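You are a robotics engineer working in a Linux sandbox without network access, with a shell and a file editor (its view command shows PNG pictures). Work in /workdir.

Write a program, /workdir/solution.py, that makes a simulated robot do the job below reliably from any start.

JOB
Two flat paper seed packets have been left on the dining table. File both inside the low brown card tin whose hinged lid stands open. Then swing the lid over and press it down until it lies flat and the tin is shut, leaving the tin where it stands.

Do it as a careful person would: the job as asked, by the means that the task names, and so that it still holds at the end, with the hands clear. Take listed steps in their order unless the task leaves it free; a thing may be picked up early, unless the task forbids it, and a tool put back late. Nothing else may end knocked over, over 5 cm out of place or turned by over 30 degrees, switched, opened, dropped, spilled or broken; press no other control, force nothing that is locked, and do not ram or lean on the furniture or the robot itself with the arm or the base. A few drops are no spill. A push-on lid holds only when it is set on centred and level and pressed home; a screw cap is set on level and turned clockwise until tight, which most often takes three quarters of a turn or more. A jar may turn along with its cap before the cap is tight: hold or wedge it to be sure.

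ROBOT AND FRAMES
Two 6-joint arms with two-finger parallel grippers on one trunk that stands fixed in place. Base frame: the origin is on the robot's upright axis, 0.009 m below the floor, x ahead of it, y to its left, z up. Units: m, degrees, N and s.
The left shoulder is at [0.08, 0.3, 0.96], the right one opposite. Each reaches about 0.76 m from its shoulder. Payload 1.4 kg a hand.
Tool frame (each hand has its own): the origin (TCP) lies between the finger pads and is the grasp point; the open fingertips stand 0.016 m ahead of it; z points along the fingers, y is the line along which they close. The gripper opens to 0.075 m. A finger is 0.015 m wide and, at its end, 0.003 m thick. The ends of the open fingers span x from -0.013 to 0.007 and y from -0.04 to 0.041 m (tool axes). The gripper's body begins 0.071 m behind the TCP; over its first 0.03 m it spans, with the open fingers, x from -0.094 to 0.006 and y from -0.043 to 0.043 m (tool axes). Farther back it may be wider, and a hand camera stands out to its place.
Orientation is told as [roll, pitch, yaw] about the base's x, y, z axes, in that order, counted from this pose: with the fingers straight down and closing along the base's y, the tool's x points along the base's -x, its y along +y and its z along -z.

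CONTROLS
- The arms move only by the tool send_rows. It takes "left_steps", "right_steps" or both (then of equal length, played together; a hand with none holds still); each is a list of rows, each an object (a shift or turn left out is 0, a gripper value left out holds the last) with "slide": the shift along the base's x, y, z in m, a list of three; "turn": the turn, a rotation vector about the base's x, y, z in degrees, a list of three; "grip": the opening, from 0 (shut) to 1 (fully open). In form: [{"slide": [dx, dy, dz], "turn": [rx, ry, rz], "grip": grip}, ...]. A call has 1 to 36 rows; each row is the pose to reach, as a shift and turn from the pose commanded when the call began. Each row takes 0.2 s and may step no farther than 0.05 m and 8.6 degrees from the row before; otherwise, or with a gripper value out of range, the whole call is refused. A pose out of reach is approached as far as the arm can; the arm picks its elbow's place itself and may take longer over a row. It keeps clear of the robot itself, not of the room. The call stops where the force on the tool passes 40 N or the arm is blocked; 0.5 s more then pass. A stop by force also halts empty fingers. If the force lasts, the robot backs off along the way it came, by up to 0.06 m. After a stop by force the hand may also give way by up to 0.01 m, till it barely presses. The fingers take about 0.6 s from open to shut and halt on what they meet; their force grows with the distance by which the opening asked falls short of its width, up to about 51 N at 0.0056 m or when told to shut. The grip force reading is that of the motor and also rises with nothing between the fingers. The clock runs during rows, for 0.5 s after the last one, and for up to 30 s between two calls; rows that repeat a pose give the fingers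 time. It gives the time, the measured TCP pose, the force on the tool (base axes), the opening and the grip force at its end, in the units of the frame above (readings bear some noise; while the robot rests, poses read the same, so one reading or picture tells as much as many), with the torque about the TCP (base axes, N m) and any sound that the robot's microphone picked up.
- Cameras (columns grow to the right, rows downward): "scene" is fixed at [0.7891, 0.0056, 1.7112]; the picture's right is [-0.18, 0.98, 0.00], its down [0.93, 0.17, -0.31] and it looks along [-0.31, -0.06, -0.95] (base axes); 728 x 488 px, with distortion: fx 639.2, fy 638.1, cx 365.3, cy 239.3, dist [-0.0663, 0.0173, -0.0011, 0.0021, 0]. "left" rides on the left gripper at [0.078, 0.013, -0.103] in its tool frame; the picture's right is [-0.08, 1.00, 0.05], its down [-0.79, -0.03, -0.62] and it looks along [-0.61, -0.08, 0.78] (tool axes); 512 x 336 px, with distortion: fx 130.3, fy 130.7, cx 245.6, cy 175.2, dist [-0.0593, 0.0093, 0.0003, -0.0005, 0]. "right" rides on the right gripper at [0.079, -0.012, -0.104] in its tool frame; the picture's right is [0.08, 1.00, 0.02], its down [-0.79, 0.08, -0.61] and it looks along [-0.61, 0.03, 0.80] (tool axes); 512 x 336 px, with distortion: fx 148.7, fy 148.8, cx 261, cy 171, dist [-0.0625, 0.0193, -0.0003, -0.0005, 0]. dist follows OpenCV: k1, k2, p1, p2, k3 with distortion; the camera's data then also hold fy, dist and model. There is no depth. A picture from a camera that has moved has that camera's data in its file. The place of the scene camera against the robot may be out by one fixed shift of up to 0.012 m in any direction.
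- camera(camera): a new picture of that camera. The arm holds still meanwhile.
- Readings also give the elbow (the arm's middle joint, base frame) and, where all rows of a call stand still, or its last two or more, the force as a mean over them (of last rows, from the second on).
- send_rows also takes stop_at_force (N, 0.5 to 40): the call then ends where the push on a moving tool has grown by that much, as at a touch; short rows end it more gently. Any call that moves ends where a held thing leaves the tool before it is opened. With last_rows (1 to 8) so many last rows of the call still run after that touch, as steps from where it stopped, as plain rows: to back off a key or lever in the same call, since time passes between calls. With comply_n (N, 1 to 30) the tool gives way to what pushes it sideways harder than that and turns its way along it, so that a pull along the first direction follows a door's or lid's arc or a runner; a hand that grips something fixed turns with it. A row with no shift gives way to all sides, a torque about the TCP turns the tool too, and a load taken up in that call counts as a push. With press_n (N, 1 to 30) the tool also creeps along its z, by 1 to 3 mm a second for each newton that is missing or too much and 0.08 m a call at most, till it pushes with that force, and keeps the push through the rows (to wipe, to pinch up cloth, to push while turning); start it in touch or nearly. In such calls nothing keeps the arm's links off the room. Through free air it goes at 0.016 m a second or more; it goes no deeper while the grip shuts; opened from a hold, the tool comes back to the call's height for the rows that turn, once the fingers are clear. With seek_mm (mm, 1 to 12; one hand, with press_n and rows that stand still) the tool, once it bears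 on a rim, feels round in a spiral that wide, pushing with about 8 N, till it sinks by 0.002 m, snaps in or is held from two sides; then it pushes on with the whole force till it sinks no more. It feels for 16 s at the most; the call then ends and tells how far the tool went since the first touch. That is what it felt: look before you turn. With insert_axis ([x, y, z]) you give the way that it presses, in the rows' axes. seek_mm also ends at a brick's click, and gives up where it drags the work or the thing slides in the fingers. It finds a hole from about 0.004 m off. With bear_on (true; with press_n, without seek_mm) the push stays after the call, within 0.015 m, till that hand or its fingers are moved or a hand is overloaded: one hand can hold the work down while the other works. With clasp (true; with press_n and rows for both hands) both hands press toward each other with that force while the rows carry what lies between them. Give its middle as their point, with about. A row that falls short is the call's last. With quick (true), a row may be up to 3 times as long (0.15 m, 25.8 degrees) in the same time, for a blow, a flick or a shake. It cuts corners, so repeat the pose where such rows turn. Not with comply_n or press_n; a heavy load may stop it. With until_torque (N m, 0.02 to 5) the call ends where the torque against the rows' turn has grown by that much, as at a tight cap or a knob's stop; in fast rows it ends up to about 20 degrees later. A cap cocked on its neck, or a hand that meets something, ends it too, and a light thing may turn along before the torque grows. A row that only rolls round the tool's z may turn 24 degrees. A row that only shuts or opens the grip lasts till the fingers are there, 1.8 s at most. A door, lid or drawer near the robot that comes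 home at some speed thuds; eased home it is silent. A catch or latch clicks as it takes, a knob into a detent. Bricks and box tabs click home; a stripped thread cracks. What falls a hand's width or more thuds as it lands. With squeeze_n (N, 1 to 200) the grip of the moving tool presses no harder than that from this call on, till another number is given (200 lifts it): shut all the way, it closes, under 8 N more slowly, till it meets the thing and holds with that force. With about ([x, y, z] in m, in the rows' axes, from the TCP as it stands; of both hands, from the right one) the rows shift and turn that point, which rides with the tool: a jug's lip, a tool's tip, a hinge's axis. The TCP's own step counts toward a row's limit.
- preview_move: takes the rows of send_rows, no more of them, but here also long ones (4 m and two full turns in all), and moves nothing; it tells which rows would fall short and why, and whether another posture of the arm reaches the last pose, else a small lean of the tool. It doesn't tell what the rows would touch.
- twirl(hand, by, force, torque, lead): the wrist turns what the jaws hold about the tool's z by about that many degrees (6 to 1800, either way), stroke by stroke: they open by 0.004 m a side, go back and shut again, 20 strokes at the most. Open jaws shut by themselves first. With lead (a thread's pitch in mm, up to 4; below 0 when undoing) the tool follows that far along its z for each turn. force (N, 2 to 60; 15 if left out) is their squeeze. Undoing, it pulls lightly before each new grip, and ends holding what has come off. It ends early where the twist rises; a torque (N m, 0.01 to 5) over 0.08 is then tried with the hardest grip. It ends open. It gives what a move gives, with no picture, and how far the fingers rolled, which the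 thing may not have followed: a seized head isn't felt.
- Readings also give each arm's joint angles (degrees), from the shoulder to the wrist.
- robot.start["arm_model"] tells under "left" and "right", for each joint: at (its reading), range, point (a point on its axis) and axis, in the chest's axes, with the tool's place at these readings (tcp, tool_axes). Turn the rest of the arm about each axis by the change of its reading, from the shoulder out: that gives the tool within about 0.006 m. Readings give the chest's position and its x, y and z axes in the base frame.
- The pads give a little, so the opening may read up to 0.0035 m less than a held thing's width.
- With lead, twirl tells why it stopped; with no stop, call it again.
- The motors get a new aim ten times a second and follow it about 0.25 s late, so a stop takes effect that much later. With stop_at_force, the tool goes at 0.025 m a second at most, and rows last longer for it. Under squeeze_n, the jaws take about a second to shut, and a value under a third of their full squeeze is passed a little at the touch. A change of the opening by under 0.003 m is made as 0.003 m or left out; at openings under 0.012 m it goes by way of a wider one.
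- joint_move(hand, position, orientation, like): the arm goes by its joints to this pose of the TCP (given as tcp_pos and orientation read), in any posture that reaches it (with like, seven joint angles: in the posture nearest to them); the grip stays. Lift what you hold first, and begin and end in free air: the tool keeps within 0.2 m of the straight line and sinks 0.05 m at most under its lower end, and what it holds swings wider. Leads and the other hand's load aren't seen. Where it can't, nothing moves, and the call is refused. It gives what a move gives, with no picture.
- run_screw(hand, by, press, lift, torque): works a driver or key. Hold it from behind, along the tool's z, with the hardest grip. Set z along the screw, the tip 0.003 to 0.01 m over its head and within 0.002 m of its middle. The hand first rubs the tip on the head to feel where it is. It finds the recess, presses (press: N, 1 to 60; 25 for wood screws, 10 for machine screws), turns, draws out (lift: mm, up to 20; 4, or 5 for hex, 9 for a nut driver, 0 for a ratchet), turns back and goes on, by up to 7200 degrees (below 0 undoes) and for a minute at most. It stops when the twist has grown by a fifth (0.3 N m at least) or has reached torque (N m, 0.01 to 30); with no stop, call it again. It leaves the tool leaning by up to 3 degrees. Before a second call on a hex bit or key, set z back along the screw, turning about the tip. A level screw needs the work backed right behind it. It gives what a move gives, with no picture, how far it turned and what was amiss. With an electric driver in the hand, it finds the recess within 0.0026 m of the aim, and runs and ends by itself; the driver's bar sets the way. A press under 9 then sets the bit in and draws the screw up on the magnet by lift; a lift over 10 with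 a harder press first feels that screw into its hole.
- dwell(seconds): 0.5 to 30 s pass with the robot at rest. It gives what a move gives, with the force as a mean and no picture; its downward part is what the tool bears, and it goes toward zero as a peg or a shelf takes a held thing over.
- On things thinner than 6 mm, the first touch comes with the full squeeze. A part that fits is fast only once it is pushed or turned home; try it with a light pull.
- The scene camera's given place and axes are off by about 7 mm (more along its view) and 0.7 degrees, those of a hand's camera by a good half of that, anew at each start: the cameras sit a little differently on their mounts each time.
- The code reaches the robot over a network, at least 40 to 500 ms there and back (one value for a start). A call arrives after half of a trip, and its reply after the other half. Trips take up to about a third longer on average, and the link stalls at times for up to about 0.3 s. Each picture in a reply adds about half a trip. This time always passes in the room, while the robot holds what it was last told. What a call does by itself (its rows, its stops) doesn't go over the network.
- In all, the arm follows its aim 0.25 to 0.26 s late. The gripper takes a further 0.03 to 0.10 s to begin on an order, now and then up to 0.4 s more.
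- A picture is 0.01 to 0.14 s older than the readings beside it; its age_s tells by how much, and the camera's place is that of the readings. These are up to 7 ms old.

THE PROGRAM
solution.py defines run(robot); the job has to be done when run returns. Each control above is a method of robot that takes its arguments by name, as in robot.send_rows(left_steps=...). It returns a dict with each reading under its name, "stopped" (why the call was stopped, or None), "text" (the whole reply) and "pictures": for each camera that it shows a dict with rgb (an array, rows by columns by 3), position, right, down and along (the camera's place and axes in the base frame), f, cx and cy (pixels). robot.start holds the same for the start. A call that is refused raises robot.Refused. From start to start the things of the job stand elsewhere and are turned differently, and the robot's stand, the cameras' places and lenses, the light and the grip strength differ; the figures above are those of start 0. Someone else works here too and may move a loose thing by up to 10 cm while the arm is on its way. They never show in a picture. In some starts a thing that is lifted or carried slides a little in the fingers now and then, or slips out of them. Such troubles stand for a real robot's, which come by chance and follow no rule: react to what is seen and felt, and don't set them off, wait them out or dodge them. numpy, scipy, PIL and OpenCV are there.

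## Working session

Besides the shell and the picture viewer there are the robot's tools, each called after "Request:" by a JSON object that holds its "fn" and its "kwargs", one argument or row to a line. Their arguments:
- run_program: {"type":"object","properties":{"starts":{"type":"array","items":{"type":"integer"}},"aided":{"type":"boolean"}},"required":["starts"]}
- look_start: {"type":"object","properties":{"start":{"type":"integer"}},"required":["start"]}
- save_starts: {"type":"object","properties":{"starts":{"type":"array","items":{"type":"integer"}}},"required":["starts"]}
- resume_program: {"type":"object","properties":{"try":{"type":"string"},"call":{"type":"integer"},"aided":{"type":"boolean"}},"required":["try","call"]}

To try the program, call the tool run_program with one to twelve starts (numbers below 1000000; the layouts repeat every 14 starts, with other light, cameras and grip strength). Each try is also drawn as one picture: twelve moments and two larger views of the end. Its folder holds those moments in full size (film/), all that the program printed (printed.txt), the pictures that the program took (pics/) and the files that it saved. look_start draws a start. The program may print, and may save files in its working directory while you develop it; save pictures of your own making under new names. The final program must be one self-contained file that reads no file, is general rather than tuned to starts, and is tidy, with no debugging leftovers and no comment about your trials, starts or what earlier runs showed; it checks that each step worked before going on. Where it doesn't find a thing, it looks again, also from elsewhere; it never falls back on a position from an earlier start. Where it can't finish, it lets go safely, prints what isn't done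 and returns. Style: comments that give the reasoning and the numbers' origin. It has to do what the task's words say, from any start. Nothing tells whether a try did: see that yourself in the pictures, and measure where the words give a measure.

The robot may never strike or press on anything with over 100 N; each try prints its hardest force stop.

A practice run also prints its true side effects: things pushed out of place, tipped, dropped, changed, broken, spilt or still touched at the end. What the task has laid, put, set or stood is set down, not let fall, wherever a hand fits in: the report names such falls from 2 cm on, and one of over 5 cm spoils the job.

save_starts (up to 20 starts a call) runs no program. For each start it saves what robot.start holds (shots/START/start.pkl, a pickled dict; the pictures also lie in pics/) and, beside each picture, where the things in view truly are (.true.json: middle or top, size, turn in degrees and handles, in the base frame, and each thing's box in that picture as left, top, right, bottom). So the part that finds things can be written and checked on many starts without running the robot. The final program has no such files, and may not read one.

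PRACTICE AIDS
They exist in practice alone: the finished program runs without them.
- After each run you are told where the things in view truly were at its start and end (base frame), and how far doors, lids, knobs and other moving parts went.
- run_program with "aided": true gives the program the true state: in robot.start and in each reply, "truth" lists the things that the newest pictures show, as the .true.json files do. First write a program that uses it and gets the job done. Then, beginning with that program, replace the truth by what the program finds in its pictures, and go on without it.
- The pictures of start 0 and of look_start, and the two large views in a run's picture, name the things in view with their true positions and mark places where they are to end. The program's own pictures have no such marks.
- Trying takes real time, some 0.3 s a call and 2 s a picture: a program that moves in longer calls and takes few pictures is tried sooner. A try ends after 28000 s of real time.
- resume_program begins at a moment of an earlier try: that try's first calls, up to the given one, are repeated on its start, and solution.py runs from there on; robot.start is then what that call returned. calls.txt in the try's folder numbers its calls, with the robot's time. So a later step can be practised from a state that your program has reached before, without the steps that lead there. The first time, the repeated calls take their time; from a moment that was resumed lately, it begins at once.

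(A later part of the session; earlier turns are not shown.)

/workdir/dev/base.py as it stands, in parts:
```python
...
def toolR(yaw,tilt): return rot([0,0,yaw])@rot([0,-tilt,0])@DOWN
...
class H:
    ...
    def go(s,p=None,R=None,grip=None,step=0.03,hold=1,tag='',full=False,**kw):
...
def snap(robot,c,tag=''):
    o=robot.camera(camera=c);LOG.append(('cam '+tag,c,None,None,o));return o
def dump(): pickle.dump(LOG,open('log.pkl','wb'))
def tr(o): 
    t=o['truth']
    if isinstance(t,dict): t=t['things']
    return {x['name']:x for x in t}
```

```bash
cd /workdir; ls runs runs/002_start0 runs/002_start0/*/ | tr '\n' ' '; grep -v -E '^(left_|chest p|right_(tcp|ori|force|mom|elbow|gripper|joint a))' runs/002_start0/printed.txt | cut -c1-420 | grep -v '^chest'; cat runs/002_start0/calls.txt | cut -c1-120 | head -8
```

```text
runs: 002_start0  runs/002_start0: calls.txt film film.png log.pkl pics printed.txt solution.py  runs/002_start0/film/: 00_0s.png 01_3s.png 02_3s.png 03_5s.png 04_11s.png 05_11s.png 06_15s.png 07_15s.png 08_23s.png 09_24s.png 10_24s.png 11_29s.png  runs/002_start0/pics/: 000_left.json 000_left.png 000_right.json 000_right.png 000_scene.json 000_scene.png 004_right.json 004_right.png 005_scene.json 005_scene.png 007_right.json 007_right.png 008_scene.json 008_scene.png 011_right.json 011_right.png 016_right.json 016_right.png 020_right.json 020_right.png 021_scene.json 021_scene.png 025_right.json 025_right.png 027_right.json 027_right.png 028_scene.json 028_scene.png [{'name': 'packet of broad bean seed', 'centre': [0.575, 0.177, 0.761], 'size': [0.052, 0.078, 0.005], 'yaw': 174.0, 'tilt': 0, 'foot_top_z': [0.759, 0.764]}, {'name': 'recipes tin', 'centre': [0.646, -0.005, 0.786], 'size': [0.171, 0.118, 0.053], 'yaw': 15.0, 'tilt': 0, 'foot_top_z':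 [0.759, 0.812]}, {'name': 'packet of runner seed', 'centre': [0.593, -0.255, 0.761], 'size': [0.052, 0.078, 0.005], 'yaw': -101.0, 'ti
still t 1.0 cmd [ 0.3952 -0.3031  0.8841] err [ 0.  -0.3  0. ] rerr [0. 0. 0.] F [0.9, 0.1, -0.1] M [0.03, -0.04, -0.04] w 0.075 0.1 None []
time: 1.0
right_mean force: [-0.11, -0.13, 0.16]
right joints allow a turn about the tool's z of: [120.0, -120.0]
{'stopped': None, 'text': 'right hand would fall short: row 2 (row 2: joint 4 at its end (1 is at the shoulder); short by 0.277 m and 0.0 degrees; no clear posture reaches the last pose from here)', 'right hand would fall short': 'row 2 (row 2: joint 4 at its end (1 is at the shoulder); short by 0.277 m and 0.0 degrees; no clear posture reaches the last pose from here)', 'truth': [{'name': 'packet of broad bean seed'
above t 3.0 cmd [ 0.563 -0.255  0.879] err [-0.7 -1.   1.8] rerr [0.3 0.1 0.2] F [-3.7, -1.6, 0.6] M [0.02, 0.07, 0.06] w 0.075 0.1 None []
time: 3.0
right joints allow a turn about the tool's z of: [100.0, -140.0]
taken ['stopped', 'text', 'taken', 'truth', 'pictures']
low t 4.7 cmd [ 0.588 -0.255  0.819] err [-2.   1.2  2.5] rerr [0.3 0.2 0.2] F [-5.6, 0.3, 0.2] M [0.06, 0.07, 0.02] w 0.075 0.1 None []
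z0.04 t 6.2 cmd [ 0.588 -0.255  0.799] err [3.8 1.5 7.1] rerr [ 0.4 -0.7  0.2] F [-1.6, 0.2, 2.0] M [0.06, 0.07, 0.03] w 0.075 0.0 None []
z0.03 t 7.4 cmd [ 0.588 -0.255  0.789] err [2.9 1.7 6.2] rerr [ 0.3 -0.6  0.1] F [1.3, -0.6, 0.8] M [0.04, 0.04, 0.04] w 0.075 0.0 None []
z0.025 t 8.7 cmd [ 0.588 -0.255  0.784] err [4.3 1.5 8.6] rerr [ 0.4 -0.8  0.2] F [-0.4, -0.3, 0.9] M [0.03, 0.07, 0.02] w 0.075 0.1 None []
z0.02 t 9.9 cmd [ 0.588 -0.255  0.779] err [2.3 1.5 7.3] rerr [ 0.4 -0.6  0.2] F [0.0, -0.5, 1.8] M [0.03, 0.08, 0.04] w 0.075 0.1 None []
z0.015 t 11.1 cmd [ 0.588 -0.255  0.774] err [2.3 1.  8.1] rerr [ 0.4 -0.7  0.1] F [0.9, 0.6, 1.1] M [0.03, 0.07, -0.01] w 0.075 0.0 None []
z0.01 t 12.4 cmd [ 0.588 -0.255  0.769] err [2.4 1.6 7.6] rerr [ 0.4 -0.7  0.2] F [-0.7, 0.3, 1.8] M [0.01, 0.05, -0.03] w 0.075 0.1 None []
z0.005 t 13.6 cmd [ 0.588 -0.255  0.764] err [ 4.   1.1 10.2] rerr [ 0.4 -1.   0.2] F [-2.6, -0.4, 2.3] M [0.05, 0.04, 0.02] w 0.075 0.1 None []
z0.0 t 14.8 cmd [ 0.588 -0.255  0.759] err [ 4.7  0.7 15.1] rerr [ 0.3 -1.1  0.1] F [-3.6, -0.3, 2.8] M [-0.11, 0.05, -0.06] w 0.075 0.1 None []
ease t 16.3 cmd [ 0.588 -0.255  0.771] err [3.8 0.6 3.4] rerr [ 0.2 -0.9  0.1] F [-3.0, 0.2, 1.2] M [-0.06, -0.06, -0.03] w 0.075 0.3 None []
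grip t 22.9 cmd [ 0.588 -0.255  0.771] err [2.5 0.2 4. ] rerr [ 0.  -0.4  0.1] F [-0.4, 0.2, 0.8] M [-0.01, 0.04, 0.0] w 0.0 39.7 None []
time: 22.9
right_mean force: [-1.21, -0.25, 0.7]
right joints allow a turn about the tool's z of: [100.0, -130.0]
lift t 24.2 cmd [ 0.588 -0.255  0.831] err [-2.9  0.5 -9.1] rerr [-0.1  0.9  0.2] F [0.5, 0.3, -2.7] M [0.04, -0.06, 0.02] w 0.0 39.3 None []
time: 24.2
right joints allow a turn about the tool's z of: [100.0, -130.0]
{'name': 'packet of runner seed', 'centre': [0.556, -0.287, 0.761], 'corners': [[0.586, -0.253, 0.762], [0.512, -0.274, 0.76], [0.527, -0.322, 0.76], [0.601, -0.3, 0.76]], 'top_z': 0.765}
down t 25.6 cmd [ 0.588 -0.255  0.776] err [3.7 1.4 8.4] rerr [ 0.  -0.4  0.1] F [-0.3, 0.0, 1.6] M [0.01, 0.03, 0.08] w 0.0 39.1 None []
open t 27.4 cmd [ 0.588 -0.255  0.776] err [3.7 1.4 8.4] rerr [ 0.  -0.4  0.1] F [0.0, -0.6, 1.5] M [0.02, 0.04, 0.03] w 0.0748 0.0 None []
lift t 29.0 cmd [ 0.588 -0.255  0.876] err [-2.6 -0.4 -8.1] rerr [-0.2  1.1  0.1] F [-8.5, -0.6, -3.0] M [0.04, -0.06, 0.0] w 0.0748 0.0 None []
1 1.0 s send_rows
2 1.1 s preview_move
3 3.0 s send_rows
4 3.1 s camera
5 3.3 s camera
6 4.7 s send_rows
7 4.8 s camera
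8 5.0 s camera
```

View /workdir/runs/002_start0/film.png

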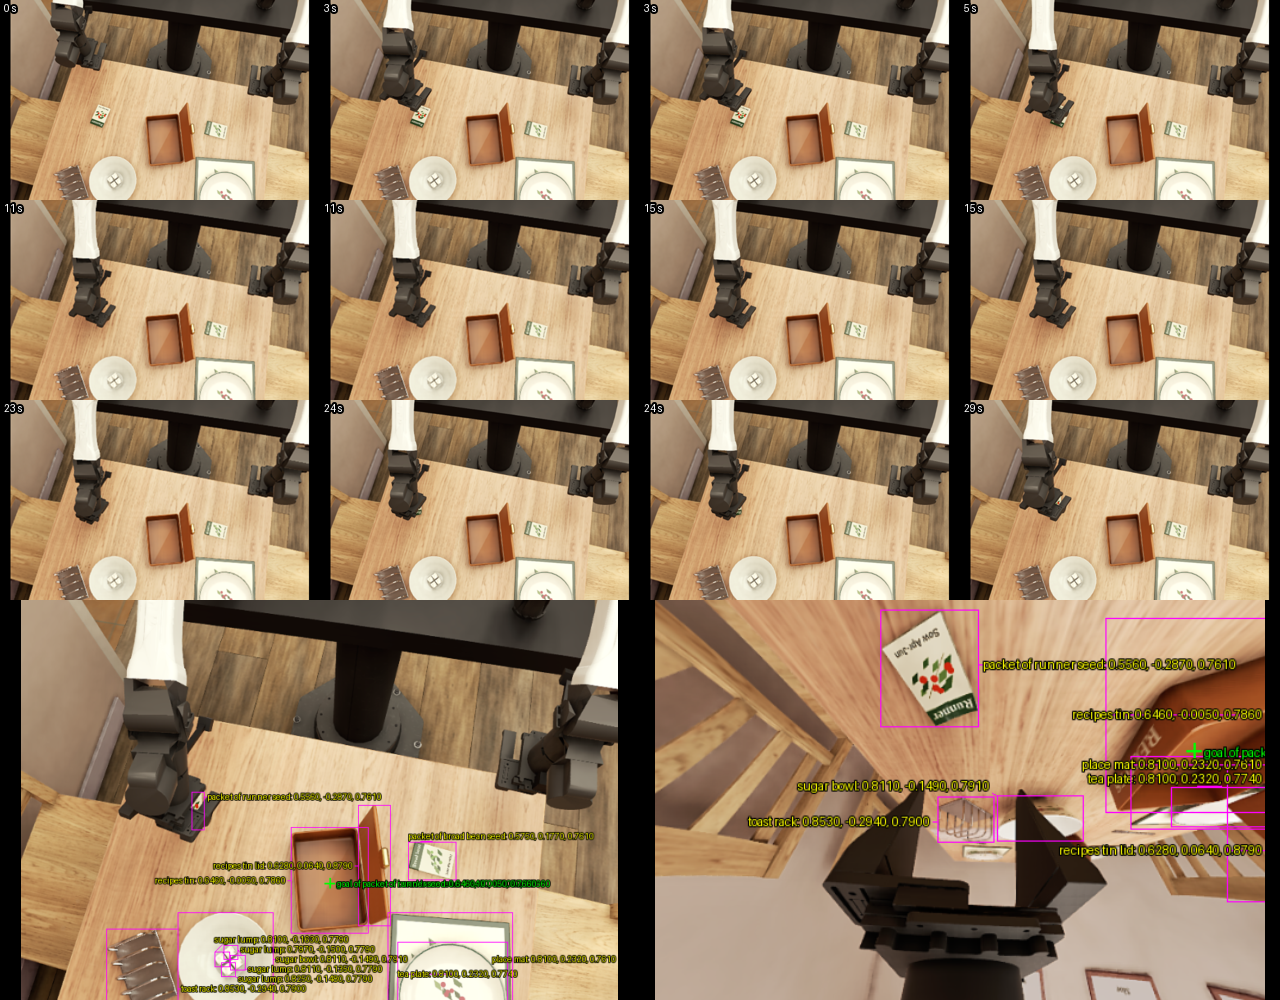

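```bash
cd /workdir; cat > dev/mont.py <<'E'
import cv2,numpy as np,sys,glob,os
def mont(files,out,cols=3,w=512):
    ims=[]
    for f in files:
        im=cv2.imread(f) if isinstance(f,str) else f
        im=cv2.resize(im,(w,int(w*im.shape[0]/im.shape[1])),interpolation=cv2.INTER_AREA if im.shape[1]>w else cv2.INTER_CUBIC)
        if isinstance(f,str): cv2.putText(im,os.path.basename(f)[:-4],(5,18),0,0.55,(0,255,0),2)
        ims.append(im)
    h=max(i.shape[0] for i in ims)
    ims=[np.pad(i,((0,h-i.shape[0]),(0,0),(0,0))) for i in ims]
    while len(ims)%cols: ims.append(np.zeros_like(ims[0]))
    cv2.imwrite(out,np.vstack([np.hstack(ims[i:i+cols]) for i in range(0,len(ims),cols)]))
if __name__=='__main__': mont(sys.argv[3:],'/workdir/pics/z.png',int(sys.argv[1]),int(sys.argv[2]))
E
python3 dev/mont.py 3 512 runs/002_start0/pics/0{04,07,11,16,20,25}_right.png
python3 -c "
import pickle
for tag,s,p,R,o in pickle.load(open('runs/002_start0/log.pkl','rb')):
    print(tag,o.get('time'),[(x['centre'],x.get('yaw')) for x in o['truth'] if 'runner' in x['name']])
"
```

```text
still 1.0 [([0.593, -0.255, 0.761], -101.0)]
above 3.0 [([0.593, -0.255, 0.761], -101.0)]
cam  None [([0.593, -0.255, 0.761], -101.0)]
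cam  None [([0.593, -0.255, 0.761], -101.0)]
low 4.7 [([0.593, -0.255, 0.761], -101.0)]
cam  None [([0.593, -0.255, 0.761], -101.0)]
cam  None [([0.593, -0.255, 0.761], -101.0)]
z0.04 6.2 [([0.557, -0.296, 0.761], -100.0)]
z0.03 7.4 [([0.557, -0.296, 0.761], -100.0)]
cam  None [([0.557, -0.296, 0.761], -100.0)]
z0.025 8.7 [([0.557, -0.296, 0.761], -100.0)]
z0.02 9.9 [([0.557, -0.296, 0.761], -100.0)]
z0.015 11.1 [([0.557, -0.296, 0.761], -100.0)]
cam  None [([0.557, -0.296, 0.761], -100.0)]
z0.01 12.4 [([0.557, -0.296, 0.761], None)]
z0.005 13.6 [([0.558, -0.296, 0.762], None)]
z0.0 14.8 [([0.558, -0.296, 0.762], None)]
cam  None [([0.558, -0.296, 0.762], None)]
cam  None [([0.558, -0.296, 0.762], None)]
ease 16.3 [([0.558, -0.296, 0.762], None)]
grip 22.9 [([0.558, -0.286, 0.761], None)]
cam  None [([0.558, -0.286, 0.761], None)]
lift 24.2 [([0.556, -0.287, 0.761], None)]
cam  None [([0.556, -0.287, 0.761], None)]
cam  None [([0.556, -0.287, 0.761], None)]
down 25.6 [([0.556, -0.287, 0.761], None)]
open 27.4 [([0.556, -0.287, 0.761], None)]
lift 29.0 [([0.556, -0.287, 0.761], None)]
```

View /workdir/pics/z.png

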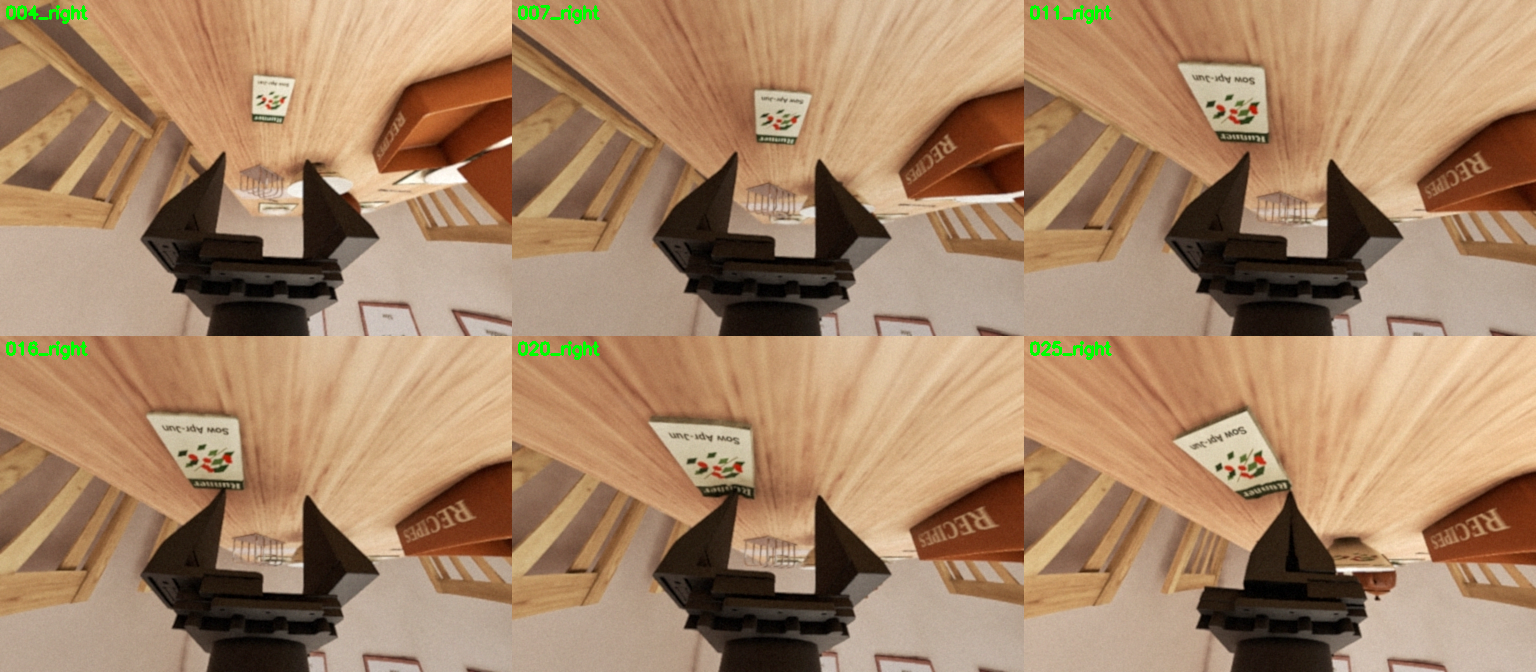

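```bash
cd /workdir; cat dev/base.py > solution.py; cat >> solution.py <<'E'
def run(robot):
    try: main(robot)
    finally: dump()
def main(robot):
    N='packet of runner seed'
    T=tr(robot.start);P=T[N];c=np.array(P['centre']);z0=P['foot_top_z'][0]
    h=H(robot,'right')
    tilt=25 if c[0]>0.55 else 5
    def aim(P): return np.array(P['centre']),toolR((P['yaw']+90+90)%180-90,tilt)
    c,R=aim(P)
    h.go([c[0]-0.02,c[1],z0+0.12],R,tag='above')
    snap(robot,'right');snap(robot,'scene')
    for z in (0.06,0.04,0.03,0.03):
        h.go([c[0]-0.005,c[1],z0+z],R,tag='low',hold=2)
        o=snap(robot,'right')
        c,R=aim(tr(o)[N])
    for z in (0.015,0.01,0.005,0.0,-0.005,-0.01):
        h.go([c[0]-0.005,c[1],z0+z],R,tag=f'z{z}',hold=2)
        snap(robot,'right')
    h.go([c[0]-0.005,c[1],z0+0.010],R,tag=f'ease',hold=2)
    snap(robot,'right')
    o=h.go(grip=0,squeeze_n=3,hold=0,tag='grip');print(tr(o)[N])
    snap(robot,'right')
    o=h.go(h.p+[0,0,0.04],tag='lift');print(tr(o)[N])
    snap(robot,'right')
    for f in (5,8,12):
        o=h.go(grip=0,squeeze_n=f,hold=0,tag=f'grip{f}');print(tr(o)[N]);snap(robot,'right')
    h.go(h.p+[0,0,-0.04],tag='down')
    h.go(grip=1,hold=0,tag='open')
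    o=h.go(h.p+[0,0,0.1],tag='lift');print(tr(o)[N])
E
```

```text
(no output)
```

Request:
{"fn": "run_program", "kwargs": {
  "starts": [0,5,13],
  "aided": true
}}

```text
start 0: the program ran to its end; ended at 32 s after 38 calls; force stops 0; side effects: none; picture: runs/003_start0/film.png
truly, at the start (base frame, m): packet of broad bean seed middle [0.575, 0.177, 0.761], turned 174.0 degrees; recipes tin middle [0.646, -0.005, 0.786], turned 15.0 degrees; packet of runner seed middle [0.593, -0.255, 0.761], turned -101.0 degrees; recipes tin lid middle [0.628, 0.064, 0.879], turned to 97.4 degrees (shut 0.0, open 105.0); tea plate middle [0.81, 0.232, 0.774], turned -175.0 degrees; place mat middle [0.81, 0.232, 0.761], turned -175.0 degrees; sugar lump middle [0.797, -0.15, 0.779], turned -42.0 degrees
truly, at the end (base frame, m): packet of broad bean seed middle [0.575, 0.177, 0.761], turned 174.0 degrees; recipes tin middle [0.646, -0.005, 0.786], turned 15.0 degrees; packet of runner seed middle [0.593, -0.258, 0.766]; recipes tin lid middle [0.628, 0.064, 0.879], turned to 97.4 degrees (shut 0.0, open 105.0); sugar lump middle [0.797, -0.15, 0.779], turned -42.0 degrees; sugar lump middle [0.81, -0.163, 0.779], turned -42.0 degrees; sugar bowl middle [0.811, -0.149, 0.791], turned -42.0 degrees; sugar lump middle [0.811, -0.135, 0.779], turned -42.0 degrees; sugar lump middle [0.825, -0.148, 0.779], turned -42.0 degrees; toast rack middle [0.853, -0.294, 0.79], turned 33.0 degrees; tea plate middle [0.81, 0.232, 0.774], turned -175.0 degrees; place mat middle [0.81, 0.232, 0.761], turned -175.0 degrees
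truly, parts that move: recipes tin lid turns from 0 (shut) to 105 (open) degrees: 97.4 at the start, 97.4 to 97.4 on the way, 97.4 at the end
 6.0] M [-0.17, -0.06, -0.14] w 0.075 0.1 None []
ease t 17.3 cmd [ 0.588 -0.255  0.769] err [3.  1.6 4.1] rerr [ 0.2 -0.4  0. ] F [-3.2, -0.7, 1.2] M [-0.09, 0.1, -0.03] w 0.075 0.1 None []
grip t 22.8 cmd [ 0.588 -0.255  0.769] err [3.4 1.9 4.2] rerr [ 0.3 -0.6 -0. ] F [-1.1, -0.5, 0.9] M [0.01, 0.09, 0.0] w 0.0042 1.9 None []
{'name': 'packet of runner seed', 'centre': [0.594, -0.252, 0.766], 'corners': [[0.566, -0.227, 0.763], [0.556, -0.252, 0.767], [0.625, -0.274, 0.761], [0.63, -0.242, 0.765]], 'top_z': 0.781}
lift t 24.6 cmd [ 0.588 -0.255  0.809] err [ -3.9   0.8 -10.6] rerr [0.1 1.  0.1] F [-1.1, -0.2, -2.2] M [0.03, -0.03, -0.05] w 0.0028 6.5 None []
{'name': 'packet of runner seed', 'centre': [0.587, -0.252, 0.79], 'corners': [[0.563, -0.226, 0.782], [0.55, -0.245, 0.792], [0.617, -0.274, 0.784], [0.623, -0.245, 0.787]], 'top_z': 0.806}
grip5 t 25.6 cmd [ 0.588 -0.255  0.809] err [ -3.9   0.8 -10.6] rerr [0.1 1.  0.1] F [-1.1, 0.0, -2.4] M [-0.01, -0.04, -0.02] w 0.0028 6.2 None []
{'name': 'packet of runner seed', 'centre': [0.587, -0.252, 0.79], 'corners': [[0.562, -0.227, 0.782], [0.549, -0.246, 0.792], [0.617, -0.274, 0.784], [0.623, -0.245, 0.787]], 'top_z': 0.806}
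grip8 t 26.5 cmd [ 0.588 -0.255  0.809] err [ -3.9   0.8 -10.6] rerr [0.1 1.  0.1] F [-0.8, 0.0, -2.0] M [-0.01, -0.07, -0.02] w 0.0028 6.1 None []
{'name': 'packet of runner seed', 'centre': [0.587, -0.252, 0.79], 'corners': [[0.562, -0.227, 0.782], [0.549, -0.246, 0.792], [0.616, -0.275, 0.784], [0.623, -0.245, 0.787]], 'top_z': 0.806}
grip12 t 27.9 cmd [ 0.588 -0.255  0.809] err [ -4.2   0.5 -10.7] rerr [0.1 1.1 0.1] F [-0.3, -0.6, -3.0] M [-0.03, -0.03, -0.03] w 0.0025 9.6 None []
{'name': 'packet of runner seed', 'centre': [0.587, -0.252, 0.789], 'corners': [[0.563, -0.227, 0.78], [0.549, -0.245, 0.789], [0.616, -0.275, 0.784], [0.622, -0.245, 0.788]], 'top_z': 0.803}
down t 29.2 cmd [ 0.588 -0.255  0.769] err [3.8 1.4 7.8] rerr [ 0.2 -0.8 -0. ] F [0.0, 1.3, 1.7] M [0.01, 0.05, 0.0] w 0.0025 9.6 None []
open t 30.4 cmd [ 0.588 -0.255  0.769] err [3.7 1.6 7.7] rerr [ 0.2 -0.8 -0. ] F [-1.0, 0.2, 1.0] M [0.02, -0.02, 0.0] w 0.0748 0.0 None []
lift t 32.0 cmd [ 0.588 -0.255  0.869] err [ -5.   -0.2 -10.8] rerr [0.1 1.3 0. ] F [-0.1, -0.2, -1.3] M [0.03, -0.03, -0.02] w 0.0748 0.1 None []
{'name': 'packet of runner seed', 'centre': [0.593, -0.258, 0.766], 'corners': [[0.566, -0.225, 0.764], [0.553, -0.259, 0.761], [0.623, -0.285, 0.761], [0.635, -0.25, 0.765]], 'top_z': 0.776}

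start 5: the program ran to its end; ended at 31 s after 38 calls; force stops 0; side effects: none; picture: runs/003_start5/film.png
truly, at the start (base frame, m): packet of broad bean seed middle [0.595, 0.11, 0.749], turned -30.0 degrees; recipes tin middle [0.547, -0.054, 0.773], turned -11.0 degrees; packet of runner seed middle [0.462, -0.256, 0.749], turned 136.0 degrees; recipes tin lid middle [0.56, 0.019, 0.865], turned to 100.0 degrees (shut 0.0, open 105.0); toast rack middle [0.744, -0.394, 0.778], turned -44.0 degrees; sugar lump middle [0.782, -0.207, 0.766], turned -9.0 degrees; sugar lump middle [0.786, -0.186, 0.766], turned -9.0 degrees; sugar bowl middle [0.793, -0.199, 0.778], turned -9.0 degrees; sugar lump middle [0.801, -0.211, 0.766], turned -9.0 degrees; sugar lump middle [0.805, -0.19, 0.766], turned -9.0 degrees
truly, at the end (base frame, m): packet of broad bean seed middle [0.595, 0.11, 0.749], turned -30.0 degrees; recipes tin middle [0.547, -0.054, 0.773], turned -11.0 degrees; packet of runner seed middle [0.451, -0.206, 0.749]; recipes tin lid middle [0.56, 0.019, 0.865], turned to 100.0 degrees (shut 0.0, open 105.0); sugar lump middle [0.782, -0.207, 0.766], turned -9.0 degrees; sugar lump middle [0.786, -0.186, 0.766], turned -9.0 degrees; sugar bowl middle [0.793, -0.199, 0.778], turned -9.0 degrees; sugar lump middle [0.801, -0.211, 0.766], turned -9.0 degrees; toast rack middle [0.744, -0.394, 0.778], turned -44.0 degrees; sugar lump middle [0.805, -0.19, 0.766], turned -9.0 degrees
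truly, parts that move: recipes tin lid turns from 0 (shut) to 105 (open) degrees: 100 at the start, 100 to 100 on the way, 100 at the end
rr [ 4.7 -0.5  8.5] rerr [-0.5 -1.  -0.3] F [1.6, 1.1, 5.4] M [-0.29, -0.06, -0.04] w 0.075 0.0 None []
grip t 20.8 cmd [ 0.443 -0.191  0.756] err [ 8.1 -1.6  8.2] rerr [-0.6 -2.  -0.2] F [4.5, 1.0, 3.8] M [-0.03, 0.01, -0.02] w 0.0456 2.0 None []
{'name': 'packet of runner seed', 'centre': [0.453, -0.195, 0.749], 'corners': [[0.461, -0.149, 0.747], [0.408, -0.206, 0.747], [0.445, -0.241, 0.747], [0.498, -0.184, 0.747]], 'top_z': 0.75}
lift t 23.1 cmd [ 0.443 -0.191  0.796] err [-3.3 -1.5 -8.8] rerr [-0.6  0.8  0.1] F [-0.6, -0.6, -1.5] M [0.04, 0.0, 0.04] w 0.015 0.1 stopped in row 3 (right hand): the held thing left the tool; the commanded pose is now the measured one []
{'name': 'packet of runner seed', 'centre': [0.439, -0.196, 0.749], 'corners': [[0.447, -0.15, 0.747], [0.394, -0.208, 0.748], [0.432, -0.242, 0.748], [0.484, -0.185, 0.747]], 'top_z': 0.752}
grip5 t 24.1 cmd [ 0.443 -0.191  0.796] err [-3.5 -2.  -8.8] rerr [-0.5  0.9  0. ] F [-2.3, -1.5, -0.2] M [0.01, -0.03, -0.01] w 0.0 0.0 None []
{'name': 'packet of runner seed', 'centre': [0.439, -0.196, 0.749], 'corners': [[0.447, -0.15, 0.747], [0.394, -0.208, 0.747], [0.432, -0.242, 0.748], [0.484, -0.185, 0.747]], 'top_z': 0.751}
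grip8 t 25.0 cmd [ 0.443 -0.191  0.796] err [-3.5 -2.  -8.8] rerr [-0.5  0.9  0. ] F [-2.8, -1.0, -0.1] M [0.01, -0.02, 0.0] w 0.0 0.1 None []
{'name': 'packet of runner seed', 'centre': [0.439, -0.196, 0.749], 'corners': [[0.447, -0.15, 0.747], [0.394, -0.208, 0.747], [0.432, -0.242, 0.748], [0.484, -0.185, 0.747]], 'top_z': 0.751}
grip12 t 26.0 cmd [ 0.443 -0.191  0.796] err [-3.5 -2.  -8.8] rerr [-0.5  0.9  0. ] F [-0.6, -1.1, -0.9] M [-0.02, -0.01, 0.0] w 0.0 0.1 None []
{'name': 'packet of runner seed', 'centre': [0.439, -0.196, 0.749], 'corners': [[0.447, -0.15, 0.747], [0.394, -0.208, 0.747], [0.432, -0.242, 0.748], [0.484, -0.185, 0.747]], 'top_z': 0.751}
down t 27.5 cmd [ 0.443 -0.191  0.756] err [ 1.2 -0.8  8. ] rerr [-0.4 -0.3  0.1] F [-0.6, 0.0, 5.2] M [-0.05, 0.03, 0.04] w 0.0 0.5 None []
open t 29.1 cmd [ 0.443 -0.191  0.756] err [0.2 2.4 9.9] rerr [-0.1 -0.1  0.2] F [1.3, 0.7, 1.0] M [0.02, 0.06, -0.04] w 0.075 0.1 None []
lift t 30.7 cmd [ 0.443 -0.191  0.856] err [ -5.8  -0.8 -16.8] rerr [-0.6  1.7  0.1] F [0.1, 0.7, -2.4] M [0.02, -0.04, 0.03] w 0.075 0.1 None []
{'name': 'packet of runner seed', 'centre': [0.451, -0.206, 0.749], 'corners': [[0.46, -0.161, 0.747], [0.405, -0.215, 0.747], [0.441, -0.251, 0.747], [0.496, -0.197, 0.75]], 'top_z': 0.751}

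start 13: the program ran to its end; ended at 29 s after 38 calls; force stops 0; side effects: none; picture: runs/003_start13/film.png
truly, at the start (base frame, m): packet of broad bean seed middle [0.403, 0.154, 0.762], turned -130.0 degrees; recipes tin middle [0.579, 0.02, 0.786], turned -14.0 degrees; packet of runner seed middle [0.476, -0.234, 0.762], turned -46.0 degrees; recipes tin lid middle [0.598, 0.096, 0.878], turned to 103.6 degrees (shut 0.0, open 105.0); tea plate middle [0.807, 0.214, 0.775], turned 171.0 degrees; place mat middle [0.807, 0.214, 0.762], turned 171.0 degrees
truly, at the end (base frame, m): packet of broad bean seed middle [0.403, 0.154, 0.762], turned -130.0 degrees; recipes tin middle [0.579, 0.02, 0.786], turned -14.0 degrees; packet of runner seed middle [0.466, -0.255, 0.762]; recipes tin lid middle [0.598, 0.096, 0.878], turned to 103.6 degrees (shut 0.0, open 105.0); tea plate middle [0.807, 0.214, 0.775], turned 171.0 degrees; place mat middle [0.807, 0.214, 0.762], turned 171.0 degrees; sugar lump middle [0.858, -0.066, 0.78], turned 55.0 degrees; toast rack middle [0.896, -0.291, 0.791], turned 28.0 degrees; sugar lump middle [0.875, -0.078, 0.78], turned 55.0 degrees; sugar bowl middle [0.873, -0.064, 0.791], turned 55.0 degrees
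truly, parts that move: recipes tin lid turns from 0 (shut) to 105 (open) degrees: 103.6 at the start, 103.6 to 103.6 on the way, 103.6 at the end
 -0.3  6.1] rerr [-0.1 -0.9 -0.2] F [0.3, 1.2, 4.4] M [-0.14, -0.03, -0.02] w 0.075 0.2 None []
grip t 20.3 cmd [ 0.471 -0.234  0.77 ] err [3.  0.  6.4] rerr [-0.3 -0.8 -0.1] F [1.9, 0.0, 3.5] M [-0.04, 0.03, 0.0] w 0.0454 2.3 None []
{'name': 'packet of runner seed', 'centre': [0.476, -0.234, 0.762], 'corners': [[0.486, -0.189, 0.761], [0.431, -0.242, 0.761], [0.466, -0.279, 0.761], [0.521, -0.226, 0.761]], 'top_z': 0.764}
lift t 22.1 cmd [ 0.471 -0.234  0.81 ] err [-2.7 -1.7 -5.8] rerr [-0.5  1.  -0.1] F [-1.3, -0.7, -1.2] M [0.04, -0.04, 0.0] w 0.026 0.0 stopped in row 3 (right hand): the held thing left the tool; the commanded pose is now the measured one []
{'name': 'packet of runner seed', 'centre': [0.463, -0.235, 0.762], 'corners': [[0.475, -0.191, 0.761], [0.417, -0.242, 0.761], [0.451, -0.28, 0.761], [0.509, -0.229, 0.761]], 'top_z': 0.764}
grip5 t 22.9 cmd [ 0.471 -0.234  0.81 ] err [-3.5 -1.7 -5.7] rerr [-0.5  1.1 -0.1] F [-5.8, -1.9, -0.3] M [0.0, -0.04, -0.03] w 0.0111 0.2 None []
{'name': 'packet of runner seed', 'centre': [0.463, -0.235, 0.762], 'corners': [[0.475, -0.191, 0.761], [0.417, -0.242, 0.761], [0.451, -0.28, 0.761], [0.509, -0.229, 0.761]], 'top_z': 0.764}
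grip8 t 23.8 cmd [ 0.471 -0.234  0.81 ] err [-3.1 -1.2 -6.2] rerr [-0.5  1.   0. ] F [-0.4, -0.9, 0.7] M [0.03, -0.02, -0.01] w 0.0 8.7 None []
{'name': 'packet of runner seed', 'centre': [0.463, -0.235, 0.762], 'corners': [[0.475, -0.191, 0.761], [0.417, -0.242, 0.761], [0.451, -0.28, 0.761], [0.509, -0.229, 0.761]], 'top_z': 0.764}
grip12 t 24.7 cmd [ 0.471 -0.234  0.81 ] err [-3.1 -1.2 -6.2] rerr [-0.5  1.   0. ] F [-1.3, 0.6, -1.1] M [0.02, -0.02, 0.01] w 0.0 8.1 None []
{'name': 'packet of runner seed', 'centre': [0.463, -0.235, 0.762], 'corners': [[0.475, -0.191, 0.761], [0.417, -0.242, 0.761], [0.451, -0.28, 0.761], [0.509, -0.229, 0.761]], 'top_z': 0.764}
down t 26.0 cmd [ 0.471 -0.234  0.77 ] err [ 2.5 -0.3  7.2] rerr [-0.4 -0.2 -0. ] F [-0.2, -0.3, 4.5] M [-0.06, 0.04, 0.01] w 0.0 8.8 None []
open t 27.6 cmd [ 0.471 -0.234  0.77 ] err [-0.2 -0.2  8.7] rerr [-0.3  0.4 -0.1] F [-2.7, -1.3, 0.9] M [-0.02, 0.06, 0.0] w 0.075 0.1 None []
lift t 29.1 cmd [ 0.471 -0.234  0.87 ] err [ -6.8  -1.7 -11.5] rerr [-0.6  1.9 -0. ] F [1.2, -0.2, -0.8] M [0.05, -0.04, -0.03] w 0.075 0.1 None []
{'name': 'packet of runner seed', 'centre': [0.466, -0.255, 0.762], 'corners': [[0.466, -0.209, 0.764], [0.424, -0.274, 0.761], [0.467, -0.302, 0.761], [0.508, -0.237, 0.762]], 'top_z': 0.765}
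```

```bash
cd /workdir; ls runs/003_start0/pics | grep png | tr '\n' ' '; python3 dev/mont.py 4 400 runs/003_start{0,5,13}/pics/0{23,25,27,29}_right.png; for s in 0 5 13; do grep -E '^(z|ease|low)' runs/003_start$s/printed.txt | cut -c1-150; done
```

```text
000_left.png 000_right.png 000_scene.png 002_right.png 003_scene.png 005_right.png 007_right.png 009_right.png 012_right.png 014_right.png 016_right.png 018_right.png 021_right.png 023_right.png 025_right.png 027_right.png 030_right.png 032_right.png 034_right.png 036_right.png 039_right.png low t 4.0 cmd [ 0.588 -0.255  0.819] err [0.7 2.4 7.6] rerr [ 0.2 -0.2  0.2] F [0.3, -0.2, 1.7] M [-0.01, 0.05, 0.04] w 0.075 0.0 None []
low t 5.4 cmd [ 0.588 -0.255  0.799] err [1.2 2.9 7.6] rerr [ 0.2 -0.2  0.2] F [-0.5, 0.0, 1.5] M [0.01, 0.06, -0.03] w 0.075 0.0 None []
low t 6.7 cmd [ 0.588 -0.255  0.789] err [2.7 2.4 7.4] rerr [ 0.2 -0.3  0.1] F [-0.8, 0.4, 2.2] M [0.01, 0.09, 0.05] w 0.075 0.0 None []
low t 8.0 cmd [ 0.588 -0.255  0.789] err [2.7 2.4 7.4] rerr [ 0.2 -0.3  0.1] F [0.5, -0.5, 1.9] M [0.02, 0.07, -0.02] w 0.075 0.1 None []
z0.015 t 9.3 cmd [ 0.588 -0.255  0.774] err [3.3 2.2 7.7] rerr [ 0.2 -0.3  0.1] F [-0.7, 0.3, 2.0] M [0.0, 0.07, 0.0] w 0.075 0.1 None []
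z0.01 t 10.7 cmd [ 0.588 -0.255  0.769] err [3.8 2.2 8.4] rerr [ 0.3 -0.5  0.2] F [0.5, 0.2, 1.6] M [0.08, 0.07, 0.01] w 0.075 0.0 None []
z0.005 t 12.0 cmd [ 0.588 -0.255  0.764] err [2.9 1.9 8.9] rerr [ 0.3 -0.5  0.2] F [0.4, -0.4, 1.0] M [-0.01, 0.07, -0.01] w 0.075 0.1 None []
z0.0 t 13.3 cmd [ 0.588 -0.255  0.759] err [ 2.9  2.  13.6] rerr [ 0.3 -0.5  0.2] F [-1.6, -0.6, 3.8] M [-0.07, -0.07, -0.06] w 0.075 0.1 None []
z-0.005 t 14.7 cmd [ 0.588 -0.255  0.754] err [ 3.   1.6 18.4] rerr [ 0.2 -0.4  0. ] F [-0.7, -0.1, 6.3] M [-0.07, 0.0, -0.09] w 0.075 0.0 None []
z-0.01 t 16.0 cmd [ 0.588 -0.255  0.749] err [ 3.1  0.9 23.1] rerr [ 0.2 -0.4  0. ] F [-6.8, -0.3, 6.0] M [-0.17, -0.06, -0.14] w 0.075 0.1 None []
ease t 17.3 cmd [ 0.588 -0.255  0.769] err [3.  1.6 4.1] rerr [ 0.2 -0.4  0. ] F [-3.2, -0.7, 1.2] M [-0.09, 0.1, -0.03] w 0.075 0.1 None []
low t 4.1 cmd [ 0.457 -0.256  0.806] err [ 1.6 -1.3  4.9] rerr [-0.1 -0.8 -0.5] F [-1.5, 0.2, 1.1] M [-0.03, 0.04, -0.06] w 0.075 0.1 None []
low t 5.8 cmd [ 0.443 -0.191  0.786] err [ 0.1 -1.5  4.2] rerr [0.3 0.  0.1] F [-2.7, -1.8, 2.0] M [0.0, 0.08, 0.03] w 0.075 0.1 None []
low t 7.2 cmd [ 0.443 -0.191  0.776] err [ 2.5 -0.3  4.6] rerr [ 0.4 -0.2  0.1] F [-2.7, -0.5, 0.5] M [-0.01, 0.06, 0.04] w 0.075 0.1 None []
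low t 8.5 cmd [ 0.443 -0.191  0.776] err [ 2.5 -0.3  4.6] rerr [ 0.4 -0.2  0.1] F [-2.1, -0.6, 1.8] M [0.01, 0.04, 0.03] w 0.075 0.1 None []
z0.015 t 9.9 cmd [ 0.443 -0.191  0.761] err [4.6 0.7 6.3] rerr [ 0.4 -0.5  0.1] F [0.2, -0.3, 0.9] M [0.02, 0.05, 0.08] w 0.075 0.0 None []
z0.01 t 11.2 cmd [ 0.443 -0.191  0.756] err [4.2 0.9 9.3] rerr [ 0.4 -0.6 -0. ] F [-0.1, -0.3, 3.7] M [-0.03, -0.05, 0.06] w 0.075 0.0 None []
z0.005 t 12.6 cmd [ 0.443 -0.191  0.751] err [ 4.3  0.9 13.9] rerr [ 0.4 -0.6 -0. ] F [-0.3, -1.2, 5.7] M [-0.09, -0.03, 0.04] w 0.075 0.0 None []
z0.0 t 13.9 cmd [ 0.443 -0.191  0.746] err [ 4.3  0.6 18.3] rerr [ 0.2 -0.7 -0. ] F [-2.3, -0.2, 7.6] M [-0.11, -0.04, 0.04] w 0.075 0.0 None []
z-0.005 t 15.3 cmd [ 0.443 -0.191  0.741] err [ 4.4  0.4 22.7] rerr [-0.2 -0.8 -0.2] F [-0.5, 1.1, 9.5] M [-0.22, -0.03, 0.05] w 0.0747 0.1 None []
z-0.01 t 16.6 cmd [ 0.443 -0.191  0.736] err [ 4.8 -0.1 27. ] rerr [-0.6 -0.9 -0.3] F [-3.4, 1.2, 11.1] M [-0.28, -0.11, 0.0] w 0.0747 0.1 None []
ease t 18.0 cmd [ 0.443 -0.191  0.756] err [ 4.7 -0.5  8.5] rerr [-0.5 -1.  -0.3] F [1.6, 1.1, 5.4] M [-0.29, -0.06, -0.04] w 0.075 0.0 None []
low t 4.0 cmd [ 0.471 -0.234  0.82 ] err [ 1.7 -0.3  5.6] rerr [ 0.1 -0.9 -0.3] F [-0.8, -0.2, 1.0] M [-0.02, 0.03, -0.04] w 0.075 0.2 None []
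low t 5.2 cmd [ 0.471 -0.234  0.8  ] err [0.9 0.  5.5] rerr [-0.  -0.8 -0.3] F [-0.1, 0.6, 1.7] M [-0.06, 0.03, -0.05] w 0.075 0.0 None []
low t 6.5 cmd [ 0.471 -0.234  0.79 ] err [ 1.4 -0.2  5.8] rerr [ 0.1 -0.9 -0.3] F [-0.6, 1.1, 2.3] M [-0.04, 0.03, -0.04] w 0.075 0.1 None []
low t 7.8 cmd [ 0.471 -0.234  0.79 ] err [ 1.4 -0.2  5.8] rerr [ 0.1 -0.9 -0.3] F [0.1, 0.5, 1.6] M [-0.03, 0.03, -0.08] w 0.075 0.1 None []
z0.015 t 9.1 cmd [ 0.471 -0.234  0.775] err [1.4 0.2 5.6] rerr [-0.  -0.8 -0.2] F [0.2, 0.2, 1.4] M [-0.04, 0.01, -0.04] w 0.075 0.1 None []
z0.01 t 10.4 cmd [ 0.471 -0.234  0.77 ] err [ 2.  -0.2  6.3] rerr [-0.  -0.8 -0.2] F [-1.4, 0.3, 2.3] M [0.02, -0.06, 0.0] w 0.075 0.1 None []
z0.005 t 11.7 cmd [ 0.471 -0.234  0.765] err [ 2.1 -0.2 10.9] rerr [-0.  -0.8 -0.2] F [-2.0, -0.3, 3.8] M [-0.07, -0.07, -0.02] w 0.075 0.0 None []
z0.0 t 13.0 cmd [ 0.471 -0.234  0.76 ] err [ 1.8  0.1 15.7] rerr [-0.  -0.8 -0.2] F [-0.2, 1.0, 6.0] M [-0.13, -0.07, 0.0] w 0.075 0.0 None []
z-0.005 t 14.3 cmd [ 0.471 -0.234  0.755] err [ 1.8  0.  20.3] rerr [-0.  -0.8 -0.2] F [-3.7, -0.7, 7.4] M [-0.12, -0.16, 0.01] w 0.0748 0.0 None []
z-0.01 t 15.5 cmd [ 0.471 -0.234  0.75 ] err [ 2.  -0.2 25. ] rerr [-0.2 -0.8 -0.3] F [-4.9, -0.8, 8.7] M [-0.2, -0.09, -0.01] w 0.0748 0.1 None []
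ease t 16.8 cmd [ 0.471 -0.234  0.77 ] err [ 2.  -0.3  6.1] rerr [-0.1 -0.9 -0.2] F [0.3, 1.2, 4.4] M [-0.14, -0.03, -0.02] w 0.075 0.2 None [][ WARN:0@0.025] global loadsave.cpp:275 findDecoder imread_('runs/003_start0/pics/029_right.png'): can't open/read file: check file path/integrity
Traceback (most recent call last):
  File "/workdir/dev/mont.py", line 13, in <module>
    if __name__=='__main__': mont(sys.argv[3:],'/workdir/pics/z.png',int(sys.argv[1]),int(sys.argv[2]))
                             ~~~~^^^^^^^^^^^^^^^^^^^^^^^^^^^^^^^^^^^^^^^^^^^^^^^^^^^^^^^^^^^^^^^^^^^^^^
  File "/workdir/dev/mont.py", line 6, in mont
    im=cv2.resize(im,(w,int(w*im.shape[0]/im.shape[1])),interpolation=cv2.INTER_AREA if im.shape[1]>w else cv2.INTER_CUBIC)
                              ^^^^^^^^
AttributeError: 'NoneType' object has no attribute 'shape'
```

View /workdir/pics/z.png

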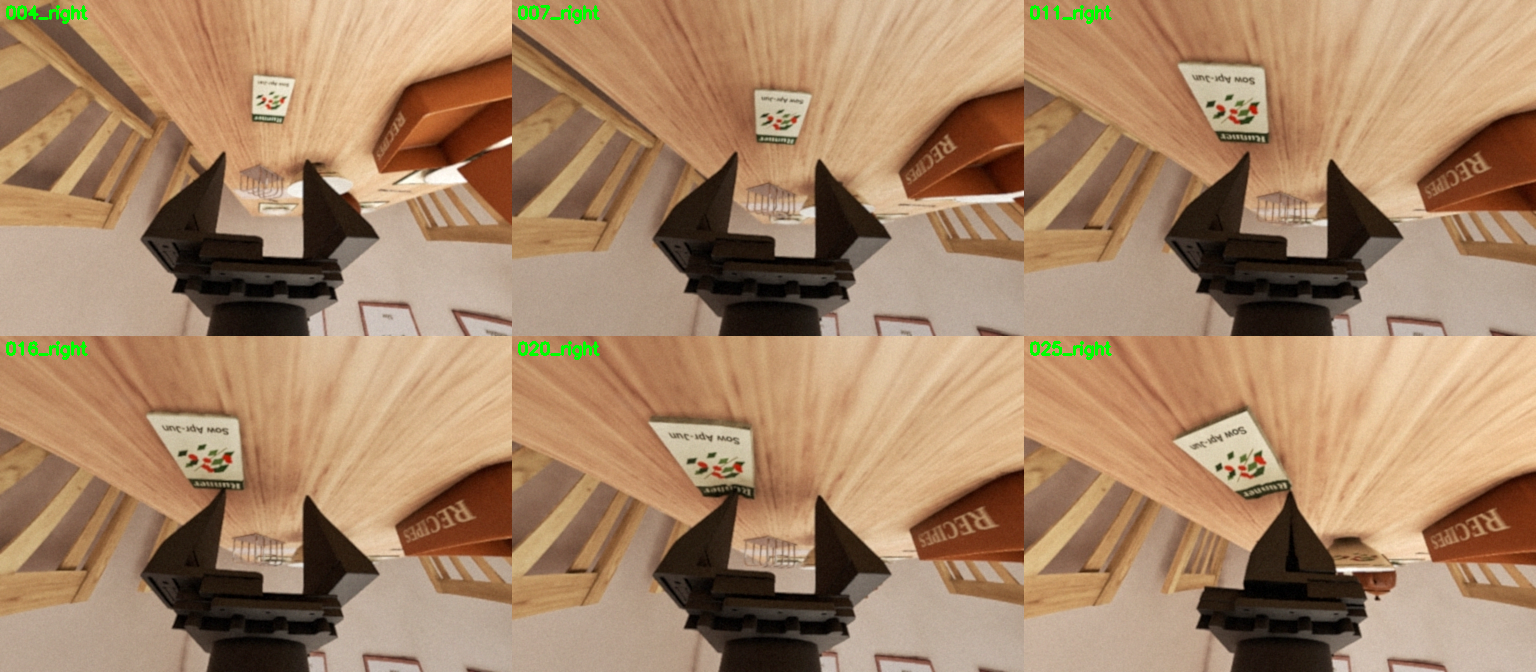

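```bash
cd /workdir; python3 -c "
import sys;sys.path.insert(0,'dev')
from mont import *
fs=[]
for s in (0,5,13):
    f=sorted(glob.glob(f'runs/003_start{s}/pics/*_right.png'))
    for x in f[-6:-3]:
        im=cv2.imread(x); fs.append(im[60:230,140:400] if s!=5 else im[20:280,70:470])
    fs.append(cv2.imread(f'runs/003_start{s}/film.png')[600:,655:1265])
mont(fs,'pics/z.png',4,450)
"
```

```text
(no output)
```

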